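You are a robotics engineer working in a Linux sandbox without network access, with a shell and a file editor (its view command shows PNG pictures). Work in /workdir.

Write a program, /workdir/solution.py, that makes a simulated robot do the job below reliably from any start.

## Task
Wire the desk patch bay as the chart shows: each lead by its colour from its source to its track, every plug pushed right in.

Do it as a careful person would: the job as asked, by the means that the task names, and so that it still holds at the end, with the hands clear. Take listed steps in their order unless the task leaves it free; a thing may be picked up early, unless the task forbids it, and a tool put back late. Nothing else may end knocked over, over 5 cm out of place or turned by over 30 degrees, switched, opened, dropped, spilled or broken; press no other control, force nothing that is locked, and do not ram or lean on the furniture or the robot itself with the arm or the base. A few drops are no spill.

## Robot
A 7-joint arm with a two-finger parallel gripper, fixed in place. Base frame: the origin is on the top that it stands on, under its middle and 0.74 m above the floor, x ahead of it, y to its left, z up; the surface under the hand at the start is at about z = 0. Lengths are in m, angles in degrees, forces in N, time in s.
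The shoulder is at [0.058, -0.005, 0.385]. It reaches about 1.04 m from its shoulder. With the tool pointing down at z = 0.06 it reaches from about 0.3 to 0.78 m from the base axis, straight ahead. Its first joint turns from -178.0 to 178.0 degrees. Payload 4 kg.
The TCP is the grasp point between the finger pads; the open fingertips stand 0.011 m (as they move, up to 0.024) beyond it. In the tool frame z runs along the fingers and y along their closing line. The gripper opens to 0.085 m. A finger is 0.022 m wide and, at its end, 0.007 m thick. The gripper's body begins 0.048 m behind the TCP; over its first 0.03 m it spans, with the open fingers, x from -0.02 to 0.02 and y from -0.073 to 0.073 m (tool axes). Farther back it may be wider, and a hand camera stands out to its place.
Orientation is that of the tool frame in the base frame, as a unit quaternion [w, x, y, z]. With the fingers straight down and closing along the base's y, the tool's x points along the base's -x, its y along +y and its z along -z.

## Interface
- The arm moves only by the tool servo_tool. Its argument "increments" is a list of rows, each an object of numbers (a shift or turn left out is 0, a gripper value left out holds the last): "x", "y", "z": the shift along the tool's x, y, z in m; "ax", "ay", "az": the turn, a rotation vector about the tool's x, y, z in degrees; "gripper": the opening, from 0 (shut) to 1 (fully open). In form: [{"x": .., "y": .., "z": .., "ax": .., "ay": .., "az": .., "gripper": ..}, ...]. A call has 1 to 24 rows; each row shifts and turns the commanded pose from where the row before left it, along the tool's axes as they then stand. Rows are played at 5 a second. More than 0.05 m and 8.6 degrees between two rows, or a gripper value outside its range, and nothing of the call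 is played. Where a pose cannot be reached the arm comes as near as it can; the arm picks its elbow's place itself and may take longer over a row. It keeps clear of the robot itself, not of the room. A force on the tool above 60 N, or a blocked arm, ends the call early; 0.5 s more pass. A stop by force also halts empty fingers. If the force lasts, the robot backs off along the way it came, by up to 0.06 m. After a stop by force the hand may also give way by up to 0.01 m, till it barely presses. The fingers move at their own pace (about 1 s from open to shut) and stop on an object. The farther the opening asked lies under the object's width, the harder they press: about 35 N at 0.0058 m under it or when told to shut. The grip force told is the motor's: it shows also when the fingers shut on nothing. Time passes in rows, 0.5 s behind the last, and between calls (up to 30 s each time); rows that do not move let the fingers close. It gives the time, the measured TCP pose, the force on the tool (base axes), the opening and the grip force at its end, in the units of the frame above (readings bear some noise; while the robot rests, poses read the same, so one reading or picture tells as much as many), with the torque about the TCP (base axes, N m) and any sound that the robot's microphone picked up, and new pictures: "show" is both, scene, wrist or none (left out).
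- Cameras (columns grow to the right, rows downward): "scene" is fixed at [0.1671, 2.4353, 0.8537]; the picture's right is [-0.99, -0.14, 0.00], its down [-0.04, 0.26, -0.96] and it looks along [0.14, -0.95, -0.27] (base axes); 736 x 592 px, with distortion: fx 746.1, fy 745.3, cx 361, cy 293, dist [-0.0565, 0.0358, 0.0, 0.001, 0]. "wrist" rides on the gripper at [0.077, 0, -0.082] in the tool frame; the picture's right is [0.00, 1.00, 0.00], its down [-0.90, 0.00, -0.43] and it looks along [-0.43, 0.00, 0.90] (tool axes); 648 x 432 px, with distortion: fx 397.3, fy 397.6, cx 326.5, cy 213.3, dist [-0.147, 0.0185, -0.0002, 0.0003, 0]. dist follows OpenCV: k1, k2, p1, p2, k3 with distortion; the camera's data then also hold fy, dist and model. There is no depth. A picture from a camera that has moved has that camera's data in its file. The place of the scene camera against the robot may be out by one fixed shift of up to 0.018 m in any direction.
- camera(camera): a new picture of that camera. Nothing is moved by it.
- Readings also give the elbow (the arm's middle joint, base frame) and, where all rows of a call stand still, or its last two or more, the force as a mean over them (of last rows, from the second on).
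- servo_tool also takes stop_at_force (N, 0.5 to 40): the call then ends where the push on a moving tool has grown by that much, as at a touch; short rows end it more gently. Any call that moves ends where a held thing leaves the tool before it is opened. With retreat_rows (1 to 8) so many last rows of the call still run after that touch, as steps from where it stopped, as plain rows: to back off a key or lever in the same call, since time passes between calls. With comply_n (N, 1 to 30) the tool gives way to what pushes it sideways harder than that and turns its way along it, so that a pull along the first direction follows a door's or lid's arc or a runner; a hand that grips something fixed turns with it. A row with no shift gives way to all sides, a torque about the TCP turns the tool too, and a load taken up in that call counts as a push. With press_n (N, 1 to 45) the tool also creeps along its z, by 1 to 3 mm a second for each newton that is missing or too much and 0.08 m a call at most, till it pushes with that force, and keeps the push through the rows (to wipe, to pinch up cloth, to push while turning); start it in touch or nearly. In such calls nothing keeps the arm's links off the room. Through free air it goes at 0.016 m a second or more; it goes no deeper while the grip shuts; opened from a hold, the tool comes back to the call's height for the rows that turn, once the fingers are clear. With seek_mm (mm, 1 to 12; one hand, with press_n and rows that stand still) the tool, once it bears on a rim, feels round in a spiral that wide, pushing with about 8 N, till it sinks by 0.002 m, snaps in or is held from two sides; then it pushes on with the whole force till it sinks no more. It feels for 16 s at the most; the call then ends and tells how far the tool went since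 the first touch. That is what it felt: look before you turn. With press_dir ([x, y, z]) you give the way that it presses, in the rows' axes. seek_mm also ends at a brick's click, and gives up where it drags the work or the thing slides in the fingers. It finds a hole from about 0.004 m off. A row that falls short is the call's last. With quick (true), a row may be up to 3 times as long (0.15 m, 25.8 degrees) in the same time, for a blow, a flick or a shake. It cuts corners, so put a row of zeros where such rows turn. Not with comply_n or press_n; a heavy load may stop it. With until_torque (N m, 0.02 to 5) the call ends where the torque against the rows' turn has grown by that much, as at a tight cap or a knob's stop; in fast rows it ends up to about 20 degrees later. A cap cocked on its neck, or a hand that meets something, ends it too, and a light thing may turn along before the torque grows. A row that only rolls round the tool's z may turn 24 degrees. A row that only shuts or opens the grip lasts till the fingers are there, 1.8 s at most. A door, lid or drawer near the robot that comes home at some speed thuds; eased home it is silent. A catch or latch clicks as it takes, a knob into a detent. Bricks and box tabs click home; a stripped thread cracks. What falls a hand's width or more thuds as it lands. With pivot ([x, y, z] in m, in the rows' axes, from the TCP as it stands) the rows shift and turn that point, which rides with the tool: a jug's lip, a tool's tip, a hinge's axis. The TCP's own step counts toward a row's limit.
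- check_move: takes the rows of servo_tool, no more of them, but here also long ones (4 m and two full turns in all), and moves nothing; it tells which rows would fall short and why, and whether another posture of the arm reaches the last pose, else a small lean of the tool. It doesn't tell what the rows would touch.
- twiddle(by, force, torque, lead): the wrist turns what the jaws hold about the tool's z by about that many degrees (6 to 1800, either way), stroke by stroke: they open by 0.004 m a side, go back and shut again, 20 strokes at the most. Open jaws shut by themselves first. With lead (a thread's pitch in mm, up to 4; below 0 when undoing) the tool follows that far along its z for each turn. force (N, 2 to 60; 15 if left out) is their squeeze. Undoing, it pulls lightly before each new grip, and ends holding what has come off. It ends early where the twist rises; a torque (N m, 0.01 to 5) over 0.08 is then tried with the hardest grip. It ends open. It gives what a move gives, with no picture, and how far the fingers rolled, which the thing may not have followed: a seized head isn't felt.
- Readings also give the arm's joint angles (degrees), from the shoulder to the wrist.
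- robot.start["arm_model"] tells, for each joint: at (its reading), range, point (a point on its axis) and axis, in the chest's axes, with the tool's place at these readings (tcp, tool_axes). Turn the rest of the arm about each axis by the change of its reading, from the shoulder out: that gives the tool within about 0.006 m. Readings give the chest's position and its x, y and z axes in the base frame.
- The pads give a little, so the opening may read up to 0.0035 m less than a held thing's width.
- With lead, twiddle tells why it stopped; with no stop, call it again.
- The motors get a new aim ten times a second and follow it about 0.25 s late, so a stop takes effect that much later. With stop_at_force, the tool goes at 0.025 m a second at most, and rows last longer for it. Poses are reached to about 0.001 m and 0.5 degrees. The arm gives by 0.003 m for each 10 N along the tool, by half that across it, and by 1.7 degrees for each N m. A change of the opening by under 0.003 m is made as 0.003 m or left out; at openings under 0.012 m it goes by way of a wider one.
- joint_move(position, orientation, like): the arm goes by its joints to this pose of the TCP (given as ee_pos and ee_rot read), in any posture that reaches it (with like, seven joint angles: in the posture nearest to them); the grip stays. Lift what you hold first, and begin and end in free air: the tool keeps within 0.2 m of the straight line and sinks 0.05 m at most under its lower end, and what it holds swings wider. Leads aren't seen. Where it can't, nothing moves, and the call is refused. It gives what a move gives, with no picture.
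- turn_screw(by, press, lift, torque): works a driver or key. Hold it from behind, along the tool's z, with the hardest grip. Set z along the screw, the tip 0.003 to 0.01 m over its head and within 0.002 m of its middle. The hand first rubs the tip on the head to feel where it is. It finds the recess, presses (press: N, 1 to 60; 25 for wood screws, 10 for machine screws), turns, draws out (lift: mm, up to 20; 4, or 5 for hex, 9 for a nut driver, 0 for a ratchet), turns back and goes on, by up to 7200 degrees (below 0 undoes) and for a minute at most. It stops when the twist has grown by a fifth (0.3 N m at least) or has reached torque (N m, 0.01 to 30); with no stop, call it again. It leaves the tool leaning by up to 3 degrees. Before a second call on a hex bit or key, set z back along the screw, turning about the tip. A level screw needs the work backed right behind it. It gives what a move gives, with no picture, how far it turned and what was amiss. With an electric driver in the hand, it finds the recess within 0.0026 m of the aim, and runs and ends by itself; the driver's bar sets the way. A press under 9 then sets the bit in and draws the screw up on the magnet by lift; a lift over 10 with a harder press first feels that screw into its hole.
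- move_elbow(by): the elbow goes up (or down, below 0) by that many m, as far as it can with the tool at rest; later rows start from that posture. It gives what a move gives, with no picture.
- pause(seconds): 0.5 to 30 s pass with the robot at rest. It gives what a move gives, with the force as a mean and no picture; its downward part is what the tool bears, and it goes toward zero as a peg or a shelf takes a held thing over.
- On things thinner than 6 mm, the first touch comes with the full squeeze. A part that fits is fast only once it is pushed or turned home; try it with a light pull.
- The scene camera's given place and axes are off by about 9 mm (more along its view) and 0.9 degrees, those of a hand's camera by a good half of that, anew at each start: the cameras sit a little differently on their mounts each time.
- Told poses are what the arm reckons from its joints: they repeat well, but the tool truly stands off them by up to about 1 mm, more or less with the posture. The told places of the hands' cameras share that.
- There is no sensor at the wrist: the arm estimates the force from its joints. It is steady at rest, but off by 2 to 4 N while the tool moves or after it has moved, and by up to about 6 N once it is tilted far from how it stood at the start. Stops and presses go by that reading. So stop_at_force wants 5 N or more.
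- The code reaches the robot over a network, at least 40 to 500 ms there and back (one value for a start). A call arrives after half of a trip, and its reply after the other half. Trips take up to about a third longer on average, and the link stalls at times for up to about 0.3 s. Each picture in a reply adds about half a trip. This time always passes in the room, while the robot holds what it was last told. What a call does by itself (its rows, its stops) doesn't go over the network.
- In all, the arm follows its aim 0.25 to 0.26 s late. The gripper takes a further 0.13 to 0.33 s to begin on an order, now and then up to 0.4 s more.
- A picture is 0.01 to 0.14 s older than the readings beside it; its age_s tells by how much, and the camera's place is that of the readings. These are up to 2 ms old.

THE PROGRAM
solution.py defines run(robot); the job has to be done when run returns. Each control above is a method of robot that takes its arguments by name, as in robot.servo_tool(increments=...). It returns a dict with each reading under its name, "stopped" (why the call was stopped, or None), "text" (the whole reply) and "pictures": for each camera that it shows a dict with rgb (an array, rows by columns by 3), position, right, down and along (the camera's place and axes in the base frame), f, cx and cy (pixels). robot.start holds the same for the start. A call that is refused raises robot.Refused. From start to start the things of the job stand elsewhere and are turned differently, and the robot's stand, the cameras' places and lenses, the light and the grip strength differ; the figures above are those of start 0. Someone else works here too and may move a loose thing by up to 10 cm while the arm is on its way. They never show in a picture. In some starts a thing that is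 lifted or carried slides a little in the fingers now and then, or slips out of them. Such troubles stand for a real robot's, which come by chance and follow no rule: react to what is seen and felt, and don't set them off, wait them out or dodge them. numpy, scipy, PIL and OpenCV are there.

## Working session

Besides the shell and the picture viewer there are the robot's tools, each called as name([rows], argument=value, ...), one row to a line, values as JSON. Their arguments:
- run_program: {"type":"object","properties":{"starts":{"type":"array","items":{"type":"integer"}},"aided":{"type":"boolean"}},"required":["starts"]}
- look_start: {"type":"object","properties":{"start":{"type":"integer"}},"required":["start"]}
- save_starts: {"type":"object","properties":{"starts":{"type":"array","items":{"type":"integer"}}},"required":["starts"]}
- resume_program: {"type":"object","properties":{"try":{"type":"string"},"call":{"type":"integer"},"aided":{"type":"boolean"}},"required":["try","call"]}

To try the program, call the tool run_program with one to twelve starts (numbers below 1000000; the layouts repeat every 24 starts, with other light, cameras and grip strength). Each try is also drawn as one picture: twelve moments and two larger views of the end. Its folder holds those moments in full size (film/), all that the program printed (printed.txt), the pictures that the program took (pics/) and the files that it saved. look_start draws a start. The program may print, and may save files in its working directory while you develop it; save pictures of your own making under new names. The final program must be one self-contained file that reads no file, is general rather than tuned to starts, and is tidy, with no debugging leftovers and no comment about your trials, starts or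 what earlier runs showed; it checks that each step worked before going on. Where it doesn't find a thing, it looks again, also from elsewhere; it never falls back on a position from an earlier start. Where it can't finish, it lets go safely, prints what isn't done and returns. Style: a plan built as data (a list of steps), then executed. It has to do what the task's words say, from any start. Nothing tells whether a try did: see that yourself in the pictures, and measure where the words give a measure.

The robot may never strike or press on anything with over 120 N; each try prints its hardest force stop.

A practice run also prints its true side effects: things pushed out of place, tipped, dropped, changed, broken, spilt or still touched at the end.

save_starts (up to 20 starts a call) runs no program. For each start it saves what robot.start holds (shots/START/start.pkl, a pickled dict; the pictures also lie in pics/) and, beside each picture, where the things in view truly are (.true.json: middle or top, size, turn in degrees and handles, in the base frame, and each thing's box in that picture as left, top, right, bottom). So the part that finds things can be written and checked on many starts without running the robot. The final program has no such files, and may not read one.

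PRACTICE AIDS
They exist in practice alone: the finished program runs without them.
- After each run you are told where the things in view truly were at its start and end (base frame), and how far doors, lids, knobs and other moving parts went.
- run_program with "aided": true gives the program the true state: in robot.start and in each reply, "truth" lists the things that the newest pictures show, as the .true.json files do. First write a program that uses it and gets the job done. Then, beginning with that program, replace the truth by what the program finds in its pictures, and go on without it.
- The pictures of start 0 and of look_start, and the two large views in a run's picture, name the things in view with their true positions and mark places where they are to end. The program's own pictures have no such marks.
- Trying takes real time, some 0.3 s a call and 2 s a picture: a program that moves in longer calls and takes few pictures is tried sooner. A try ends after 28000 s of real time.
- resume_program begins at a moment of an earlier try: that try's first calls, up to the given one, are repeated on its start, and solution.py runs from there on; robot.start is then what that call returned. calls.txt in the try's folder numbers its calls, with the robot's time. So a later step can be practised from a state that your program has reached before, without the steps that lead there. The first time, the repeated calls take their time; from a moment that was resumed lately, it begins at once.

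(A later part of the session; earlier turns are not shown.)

View /workdir/v/a.png

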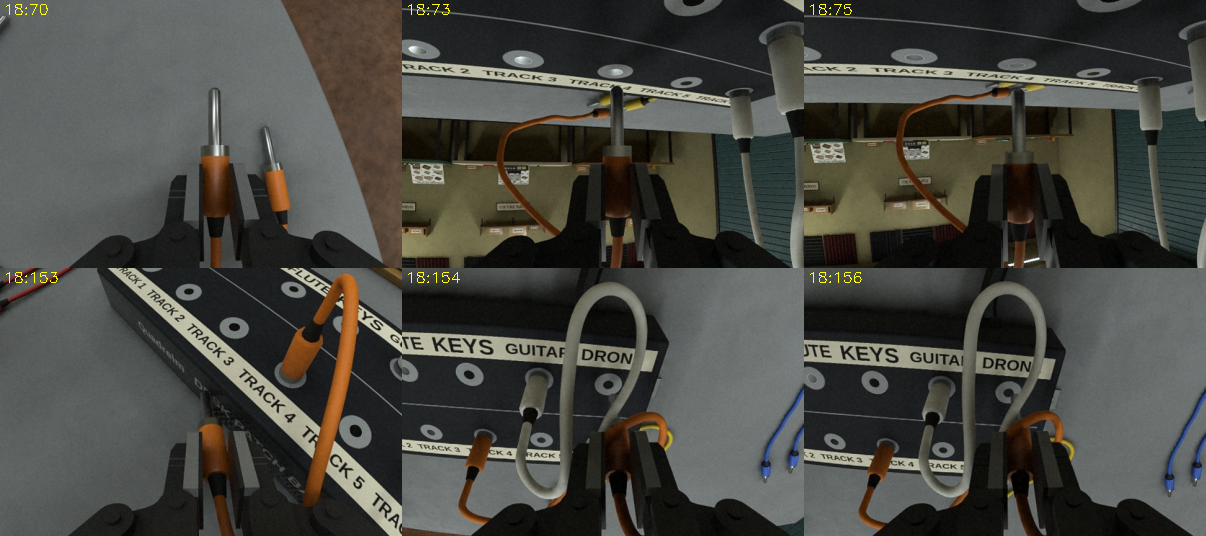

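```bash
cd /workdir && wc -l src/* && cat src/a_geom.py src/b_arm.py
```

```text
   214 src/a_geom.py
   276 src/b_arm.py
   136 src/c_bay.py
    58 src/d_chart.py
   300 src/e_sight.py
   230 src/g_room.py
   395 src/h_plan.py
   519 src/i_job.py
  2128 total
"""Wires the desk patch bay as its chart shows, with the hand camera alone."""
import itertools
from collections import namedtuple
from functools import partial

import cv2
import numpy as np
from scipy import ndimage
from scipy.optimize import least_squares, linear_sum_assignment
from scipy.spatial import cKDTree
from scipy.spatial.transform import Rotation

UP = np.array([0.0, 0.0, 1.0])


# ---------------------------------------------------------------- geometry

def unit(v):
    v = np.asarray(v, float)
    return v / np.maximum(np.linalg.norm(v, axis=-1, keepdims=True), 1e-12)


def flat(v):
    return np.asarray(v, float) * [1.0, 1.0, 0.0]


def heading(degrees):
    a = np.radians(degrees)
    return np.stack([np.cos(a), np.sin(a), np.zeros_like(a)], -1)


def bearing(v):
    return np.degrees(np.arctan2(v[..., 1], v[..., 0]))


def wrap(degrees):
    return (degrees + 180.0) % 360.0 - 180.0


def between(a, b):
    return np.degrees(np.arccos(np.clip(np.sum(unit(a) * unit(b), -1), -1.0, 1.0)))


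def turn(axis, degrees):
    return Rotation.from_rotvec(unit(axis) * np.radians(degrees)).as_matrix()


def axes(z, x_hint):
    """Rotation matrices with the given z and with x as near to x_hint as it can be."""
    z = unit(z)
    x = unit(x_hint - z * np.sum(z * x_hint, -1, keepdims=True))
    z = np.broadcast_to(z, x.shape)
    return np.stack([x, np.cross(z, x), z], -1)


class Pose:
    """A place p and axes R (as columns) in the base frame."""

    def __init__(self, p, R):
        self.p, self.R = np.asarray(p, float), np.asarray(R, float)

    def __matmul__(self, other):
        return Pose(self.p + self.R @ other.p, self.R @ other.R)

    def __add__(self, shift):
        return Pose(self.p + shift, self.R)

    def inverse(self):
        return Pose(-self.R.T @ self.p, self.R.T)

    def out(self, points):
        return np.asarray(points, float) @ self.R.T + self.p

    def into(self, points):
        return (np.asarray(points, float) - self.p) @ self.R

    def angle_to(self, other):
        return np.degrees(np.arccos(np.clip((np.sum(self.R * other.R) - 1) / 2, -1.0, 1.0)))

    def toward(self, other, step, angle):
        """Evenly spaced poses from here (left out) to other, at most step and angle apart."""
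        count = int(max(1, np.ceil(np.linalg.norm(other.p - self.p) / step),
                        np.ceil(self.angle_to(other) / angle)))
        parts = np.arange(1, count + 1)[:, None] / count
        spins = Rotation.from_rotvec(parts * Rotation.from_matrix(self.R.T @ other.R).as_rotvec())
        return [Pose(self.p + t * (other.p - self.p), self.R @ r)
                for t, r in zip(parts, spins.as_matrix())]


def along_path(poses, step, angle):
    """The poses of a path, its first included, filled in to the given spacing."""
    return [poses[0]] + [p for a, b in zip(poses, poses[1:]) for p in a.toward(b, step, angle)]


def stacked(poses):
    return np.array([q.p for q in poses]), np.array([q.R for q in poses])


class Box:
    def __init__(self, low, high, pose=None):
        low, high = np.array(low, float), np.array(high, float)
        self.middle, self.half = (low + high) / 2, np.abs(high - low) / 2
        self.pose = pose or Pose(np.zeros(3), np.eye(3))

    def distance(self, points):
        over = np.abs(self.pose.into(points) - self.middle) - self.half
        return np.linalg.norm(np.maximum(over, 0), axis=-1) + np.minimum(over.max(-1), 0)

    def edges(self, spacing):
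        """Points along the twelve edges."""
        ticks = [np.linspace(-1, 1, int(np.ceil(2 * h / spacing)) + 1) for h in self.half]
        grid = np.array(list(itertools.product(*ticks)))
        grid = grid[(np.abs(grid) == 1).sum(1) >= 2]
        return self.pose.out(self.middle + grid * self.half)

    def hides(self, eye, points):
        """Whether the box lies on the way from eye to each of the points."""
        start = self.pose.into(eye) - self.middle
        way = self.pose.into(points) - self.middle - start
        way = np.where(np.abs(way) < 1e-9, 1e-9, way)
        a, b = (-self.half - start) / way, (self.half - start) / way
        near, far = np.minimum(a, b).max(-1), np.maximum(a, b).min(-1)
        return (near < far) & (far > 0) & (near < 1)


# ---------------------------------------------------------------- pictures

class Lens:
    """The hand camera: its optics, and how it truly sits against its told place."""

    def __init__(self, picture, tool):
        self.focal = np.array([picture["f"], picture.get("fy", picture["f"])], float)
        self.centre = np.array([picture["cx"], picture["cy"]], float)
        self.dist = np.array(picture.get("dist", np.zeros(5)), float)
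        self.size = np.array(picture["rgb"].shape[1::-1])
        self.told_mount = tool.inverse() @ self.told(picture)
        self.error = Pose(np.zeros(3), np.eye(3))

    @staticmethod
    def told(picture):
        R = np.column_stack([picture["right"], picture["down"], picture["along"]])
        return Pose(picture["position"], Rotation.from_matrix(R).as_matrix())

    @property
    def mount(self):
        return self.told_mount @ self.error

    def pixels(self, points):
        """Pixels of points in the camera's frame; those behind or far aside land off the picture."""
        depth = np.maximum(points[..., 2], 1e-4)
        x, y = points[..., 0] / depth, points[..., 1] / depth
        r2 = x * x + y * y
        k1, k2, p1, p2, k3 = self.dist
        gain = 1 + r2 * (k1 + r2 * (k2 + r2 * k3))
        bent = np.stack([x * gain + 2 * p1 * x * y + p2 * (r2 + 2 * x * x),
                         y * gain + p1 * (r2 + 2 * y * y) + 2 * p2 * x * y], -1)
        return np.where(r2[..., None] < 3.0, bent * self.focal + self.centre, -1e3)

    def rays(self, pixels):
        """Directions in the camera's frame, scaled to a depth of one."""
        pixels = np.asarray(pixels, float)
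        matrix = np.diag([*self.focal, 1.0])
        matrix[:2, 2] = self.centre
        xy = cv2.undistortPointsIter(pixels.reshape(-1, 1, 2), matrix, self.dist, None, None,
                                     (cv2.TERM_CRITERIA_COUNT, 20, 0)).reshape(pixels.shape)
        return np.concatenate([xy, np.ones_like(xy[..., :1])], -1)

    def holds(self, pixels, border=0):
        return np.all((pixels >= border) & (pixels <= self.size - 1 - border), -1)


def sample(image, pixels):
    """The image's values at any array of pixels, interpolated."""
    pixels = np.asarray(pixels, np.float32)
    rows = pixels.reshape(-1, pixels.shape[-2] if pixels.ndim > 2 else 1, 2)
    parts = [cv2.remap(image, rows[i:i + 30000], None, cv2.INTER_LINEAR)
             for i in range(0, len(rows), 30000)]
    return np.concatenate(parts).reshape(pixels.shape[:-1] + image.shape[2:])


class View:
    """One picture of the hand camera."""

    def __init__(self, lens, picture, tool, gap):
        self.lens, self.tool, self.gap = lens, tool, gap
        self.told = lens.told(picture)
        self.image = np.array(picture["rgb"], np.uint8)
        self.grey = self.rgb.mean(2)
        self.layers = {}

    @property
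    def rgb(self):
        return self.image.astype(np.float32)

    @property
    def camera(self):
        return self.told @ self.lens.error

    def pixels(self, points):
        return self.lens.pixels(self.camera.into(points))

    def rays(self, pixels):
        return self.lens.rays(pixels) @ self.camera.R.T

    def on_level(self, pixels, z):
        eye, rays = self.camera.p, self.rays(pixels)
        return eye + rays * (z - eye[2]) / np.minimum(rays[..., 2:], -1e-3)


def level_grid(frame, xs, ys, z=0.0):
    """A grid of points in a frame's x-y plane, with rows along y."""
    x, y = np.meshgrid(xs, ys)
    return frame.out(np.stack([x, y, np.full_like(x, z)], -1))


# ---------------------------------------------------------------- the robot

FULL_GAP = 0.085
PAD_HALF = 0.011
PAD_END = 0.025
# The pole that stands on the robot's plate, from its chest.
MAST = np.array([-0.055, 0.188, 0.0])


class Halted(Exception):
    """A step did not work; it may be tried again."""


def hand_boxes(gap):
    """The hand's shape in the tool frame at an opening, the two pads first."""
    g = gap / 2
    end = PAD_END - 0.057 * (1 - np.sqrt(1 - ((g - 0.006) / 0.057) ** 2))
    back = end - PAD_END
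    sides = [((-PAD_HALF, g, end - 0.037), (PAD_HALF, g + 0.007, end)),
             ((-0.009, g + 0.007, end - 0.04), (0.009, g + 0.013, end - 0.006)),
             ((-0.015, g, back - 0.036), (0.015, g + 0.031, back - 0.013)),
             ((-0.019, g, -0.078), (0.019, 0.062 + g / 4, back - 0.036))]
    boxes = [Box(np.multiply(low, (1, s, 1)), np.multiply(high, (1, s, 1)))
             for low, high in sides for s in (1, -1)]
    camera = Pose((0.08, 0, -0.092), turn((0, 1, 0), -25.5))
    return boxes + [Box((-0.019, -0.043, -0.1), (0.019, 0.043, -0.048)),
                    Box((-0.056, -0.018, -0.121), (-0.03, 0.018, -0.082)),
                    Box((-0.016, -0.022, -0.021), (0.016, 0.022, 0.019), camera),
                    Box((-0.06, -0.008, -0.005), (0, 0.008, 0.005), camera),
                    Box((0.03, -0.05, -0.166), (0.079, 0.05, -0.141)),
                    Box((-0.038, -0.026, -0.26), (0.038, 0.026, -0.1)),
                    Box((-0.026, -0.038, -0.26), (0.026, 0.038, -0.1)),
                    Box((-0.046, -0.046, -0.355), (0.046, 0.046, -0.26))]


class Joints:
    """A close model of the arm: a ball joint, an elbow and another ball joint."""

    SWIVELS = np.arange(-60.0, 61.0, 10.0)

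    def __init__(self, start):
        model = start["arm_model"]
        points = np.array(model["point"]) + start["chest position"]
        tcp = np.array(model["tcp"]) + start["chest position"]
        self.shoulder = np.append(points[0, :2], points[1, 2])
        self.upper, self.lower, self.hand = (
            np.linalg.norm(a - b) for a, b in
            ((points[3], points[1]), (points[5], points[3]), (tcp, points[5])))
        self.low, self.high = np.array(model["range"], float).T
        self.at, self.axes, self.points = np.array(model["at"], float), unit(model["axis"]), points
        self.tool = Pose(tcp, np.transpose(model["tool_axes"]))
        self.twists = np.zeros((7, 4, 4))
        self.twists[:, :3, :3] = np.cross(np.eye(3), self.axes[:, None])
        self.twists[:, :3, 3] = np.cross(points, self.axes)
        self.mast = MAST + flat(start["chest position"])

    def slack(self, q):
        return np.minimum(q - self.low, self.high - q)

    def line(self, first, last, step):
        """Postures from one to another, at most step degrees apart."""
        count = int(np.abs(last - first).max() // step) + 2
        return np.clip(np.linspace(first, last, count), self.low + 1, self.high - 1)

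    def chain(self, q):
        """At these joint angles: the tool's pose, the elbow's place, and how each joint moves them."""
        turns = np.radians(q - self.at)[:, None, None]
        links = np.eye(4) + np.sin(turns) * self.twists + (1 - np.cos(turns)) * (self.twists @ self.twists)
        links = np.array(list(itertools.accumulate(links, np.matmul)))
        p, R = links[:, :3, 3], links[:, :3, :3]
        tool = Pose(p[-1], R[-1]) @ self.tool
        ways, points = (R @ self.axes[..., None])[..., 0], (R @ self.points[..., None])[..., 0] + p
        spins = R @ self.twists[:, :3, :3] @ R.transpose(0, 2, 1)
        moves = spins @ np.stack([tool.p - points, points[3] - points], -1)
        return tool, points[3], np.hstack([moves[..., 0] / self.hand, ways]).T, moves[:, 2, 1] * (np.arange(7) < 3)

    def step(self, q, pose, urge=0.0):
        """Joint angles nearer to a pose, clear of their ends, and by urge with a higher elbow."""
        tool, _, effect, lift = self.chain(q)
        miss = np.append((pose.p - tool.p) / self.hand, cv2.Rodrigues(pose.R @ tool.R.T)[0])
        inverse = np.linalg.solve(effect @ effect.T + 1e-3 * np.eye(6), effect).T
        ends = np.sign((self.low + self.high) / 2 - q) * np.maximum(30 - self.slack(q), 0)
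        drift = ends * (0.1 + urge / 2) + lift * urge * 120
        return q + np.degrees(inverse @ miss) + drift - inverse @ (effect @ drift), np.linalg.norm(miss)

    def relaxed(self, q):
        """The posture with the elbow raised if it has sunk to one side, and by how much."""
        pose, elbow, *_ = self.chain(q)
        better = q
        for _ in range(15):
            better = self.step(better, pose, 1.0)[0]
        gain = self.chain(better)[1][2] - elbow[2]
        return (better, gain) if gain > 0.015 else (q, 0.0)

    def leg(self, q, poses):
        """How many steps of a path may be made before the posture is seen to again."""
        motion = np.cumsum([a.angle_to(b) + 150 * np.linalg.norm(a.p - b.p)
                            for a, b in zip(poses, poses[1:])])
        return int(np.clip(np.sum(motion < min(self.slack(q)[[4, 6]].min() + 20, 110)), 3, 24))

    def can_track(self, q, path):
        """Whether the joints, moving as little as they can, follow a path from a posture."""
        poses = along_path(path, 0.03, 7)
        while len(poses) > 1:
            q = self.relaxed(q)[0]
            count = self.leg(q, poses)
            for pose in poses[1:count + 1]:
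                q, miss = self.step(self.step(q, pose)[0], pose)
                if miss > 0.04 or self.slack(q).min() < 3 or q[3] < 19:
                    return False
            poses = poses[count:]
        return True

    def solve(self, p, R):
        """Joint angles by pose, elbow swivel and wrist flip, and the reach to spare by pose."""
        span = p - self.hand * R[:, :, 2] - self.shoulder
        length = np.linalg.norm(span, axis=1)
        spare = self.upper + self.lower - length
        line = unit(span)
        length = np.clip(length, self.upper - self.lower + 1e-3, self.upper + self.lower - 1e-4)
        ahead = (self.upper ** 2 - self.lower ** 2 + length ** 2) / (2 * length)
        above = unit(UP - line * line[:, 2:])
        swivel = np.radians(self.SWIVELS)[None, :, None]
        aside = above[:, None] * np.cos(swivel) + np.cross(line, above)[:, None] * np.sin(swivel)
        elbow = (line * ahead[:, None])[:, None] + aside * np.sqrt(
            self.upper ** 2 - ahead ** 2)[:, None, None]
        upper, lower = unit(elbow), unit((line * length[:, None])[:, None] - elbow)
        hinge = unit(np.cross(upper, lower))
        lean = np.where(np.sum(flat(upper) * np.cross(hinge, UP), -1) < 0, -1.0, 1.0)
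        q1 = bearing(upper * lean[..., None])
        q2 = lean * between(upper, UP)
        pivot = heading(q1 + 90)
        q3 = np.degrees(np.arctan2(np.sum(np.cross(hinge, pivot) * upper, -1),
                                   np.sum(hinge * pivot, -1)))
        forearm = np.stack([np.cross(hinge, lower), hinge, lower], -2)
        wrist = forearm @ (R * [-1.0, -1.0, 1.0])[:, None]
        q5 = -np.degrees(np.arctan2(wrist[..., 1, 2], wrist[..., 0, 2]))
        q6 = np.degrees(np.arccos(np.clip(wrist[..., 2, 2], -1, 1)))
        q7 = -np.degrees(np.arctan2(wrist[..., 2, 1], -wrist[..., 2, 0]))
        arm = [q1, q2, q3, between(upper, lower)]
        return np.stack([np.stack(arm + [q5, q6, q7], -1),
                         np.stack(arm + [wrap(q5 + 180), -q6, wrap(q7 + 180)], -1)], 2), spare

    def ease(self, p, R):
        """How comfortably each pose is reached, in degrees to spare; below zero it is not."""
        q, spare = self.solve(p, R)
        slack = self.slack(q)[..., 0, [1, 3, 5]].min(-1)
        slack = (slack - np.maximum(np.abs(self.SWIVELS) - 30, 0) / 3).max(1)
        return np.min([slack - 3, (spare - 0.012) * 1000, self.forward(q) - 6], 0)

    def forward(self, q):
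        """By pose: how far the upper arm leans toward the hand. Past upright the shoulder winds up."""
        return q[:, len(self.SWIVELS) // 2, 0, 1]

    def costs(self, p, R):
        """The joint angles and their cost, by pose, swivel and flip; 100 or more is out of reach."""
        q, spare = self.solve(p, R)
        slack = self.slack(q)
        stretch = (np.maximum(1 - spare / 0.06, 0) ** 2 + np.maximum(1.5 - self.forward(q) / 12, 0) ** 2
                   + 100.0 * ((spare < 0.012) | (self.forward(q) < 3)))
        return q, (np.sum(np.maximum(1 - slack / [40, 20, 40, 15, 60, 20, 60], 0) ** 2, -1)
                   + (self.SWIVELS[:, None] / 60) ** 2 + stretch[:, None, None]
                   + np.maximum(1 - np.abs(q[..., 5]) / 20, 0) ** 2 + 100.0 * (slack.min(-1) < 3))

    def strain(self, p, R, flipped=None):
        """By pose: the cost of its best posture, with a little more for a flip of the wrist."""
        cost = self.costs(p, R)[1].min(1)
        if flipped is not None:
            cost[:, int(not flipped)] += 1.0
        return cost.min(1)

    def postures(self, path):
        """Yields postures at a path's first pose, the elbow well up, from which the joints can follow it."""
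        q, cost = (part[0] for part in self.costs(*stacked(path[:1])))
        cost = cost + [0.0, 1.0] + (self.SWIVELS[:, None] / 15) ** 2
        for flip in np.argsort(cost.min(0)):
            best = cost[:, flip].argmin()
            if cost[best, flip] < 100 and self.can_track(q[best, flip], path):
                yield q[best, flip]

    def manage(self, path):
        return next(self.postures(path), None) is not None


class Arm:
    """Moves the tool by poses in the base frame, and takes the hand camera's pictures."""

    def __init__(self, robot):
        self.robot = robot
        self.note(robot.start)
        self.joints = Joints(robot.start)
        self.lens = Lens(robot.start["pictures"]["wrist"], self.pose)

    def note(self, reply):
        w, x, y, z = reply["ee_rot"]
        self.pose = Pose(reply["ee_pos"], Rotation.from_quat([x, y, z, w]).as_matrix())
        self.gap = reply["finger_gap"]
        self.force = np.array(reply["wrist_force"], float)
        self.angles = np.array(reply["joint angles"], float)
        return reply

    @staticmethod
    def rows(poses):
        rows = []
        for a, b in zip(poses, poses[1:]):
            step = a.inverse() @ b
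            values = [*step.p, *Rotation.from_matrix(step.R).as_rotvec(degrees=True)]
            rows.append(dict(zip(("x", "y", "z", "ax", "ay", "az"), map(float, values))))
        return rows

    def servo(self, rows, **options):
        return self.note(self.robot.servo_tool(increments=rows, **options))

    def follow(self, path, step=0.04, angle=8.0):
        """Goes through the poses with the elbow kept up; False if the arm falls short of them."""
        poses = along_path([self.pose, *path], step, angle)
        far, misses = len(poses) > 8, 0
        while len(poses) > 1 and misses < 3:
            rise = self.joints.relaxed(self.angles)[1] if far else 0.0
            if rise:
                self.note(self.robot.move_elbow(by=float(rise)))
            count = self.joints.leg(self.angles, poses)
            leg = poses[:count + 1]
            stopped = self.servo(self.rows(leg))["stopped"]
            if stopped:
                raise Halted(f"a move was stopped: {stopped}")
            apart = [np.linalg.norm(self.pose.p - pose.p) / 0.015 + self.pose.angle_to(pose) / 5 for pose in leg]
            if apart[-1] < 1.5:
                poses = poses[count:]
            else:
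                misses += 1
                poses = along_path([self.pose, *poses[min(np.argmin(apart) + 1, len(poses) - 1):]], step, angle)
        return misses < 3

    def move(self, path, **options):
        if not self.follow(path, **options):
            raise Halted("the arm fell short of its way")

    def shift(self, by, step=0.01, **options):
        """Shifts the commanded pose, which under load is not the measured one."""
        return self.servo(self.rows(along_path([self.pose, self.pose + by], step, 8))[:24], **options)

    def can_follow(self, path):
        if not self.joints.can_track(self.angles, [self.pose, *path]):
            return False
        poses = along_path([self.pose, *path], 0.5, 90)
        while len(poses) > 25:
            detours = [a.angle_to(b) + 200 * np.linalg.norm(a.p - b.p) for a, b in zip(poses, poses[2:])]
            del poses[1 + int(np.argmin(detours))]
        return "robot's body" not in self.robot.check_move(increments=self.rows(poses))["text"]

    def swing(self, posture):
        """Goes by the joints to a posture, in legs that keep close to the straight way there."""
        for q in self.joints.line(self.angles, posture, 50)[1:]:
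            pose = self.joints.chain(q)[0]
            x, y, z, w = Rotation.from_matrix(pose.R).as_quat().tolist()
            try:
                self.note(self.robot.joint_move(position=pose.p.tolist(), orientation=[w, x, y, z],
                                                like=q.tolist()))
            except self.robot.Refused:
                continue
        return np.abs(self.angles - posture).max() < 45

    def open_to(self, gap):
        return self.servo([{"gripper": float(np.clip(gap / FULL_GAP, 0, 1))}])

    def look(self, wait=1):
        reply = self.servo([{"x": 0.0}] * wait, show="wrist")
        return View(self.lens, reply["pictures"]["wrist"], self.pose, self.gap)

    def aimed(self, eye, target, up):
        """The tool's pose that puts the camera at eye, on target, with up at the picture's top."""
        down, left, along = axes(np.subtract(target, eye), -np.asarray(up, float)).T
        return Pose(eye, np.column_stack([-left, down, along])) @ self.lens.mount.inverse()
```

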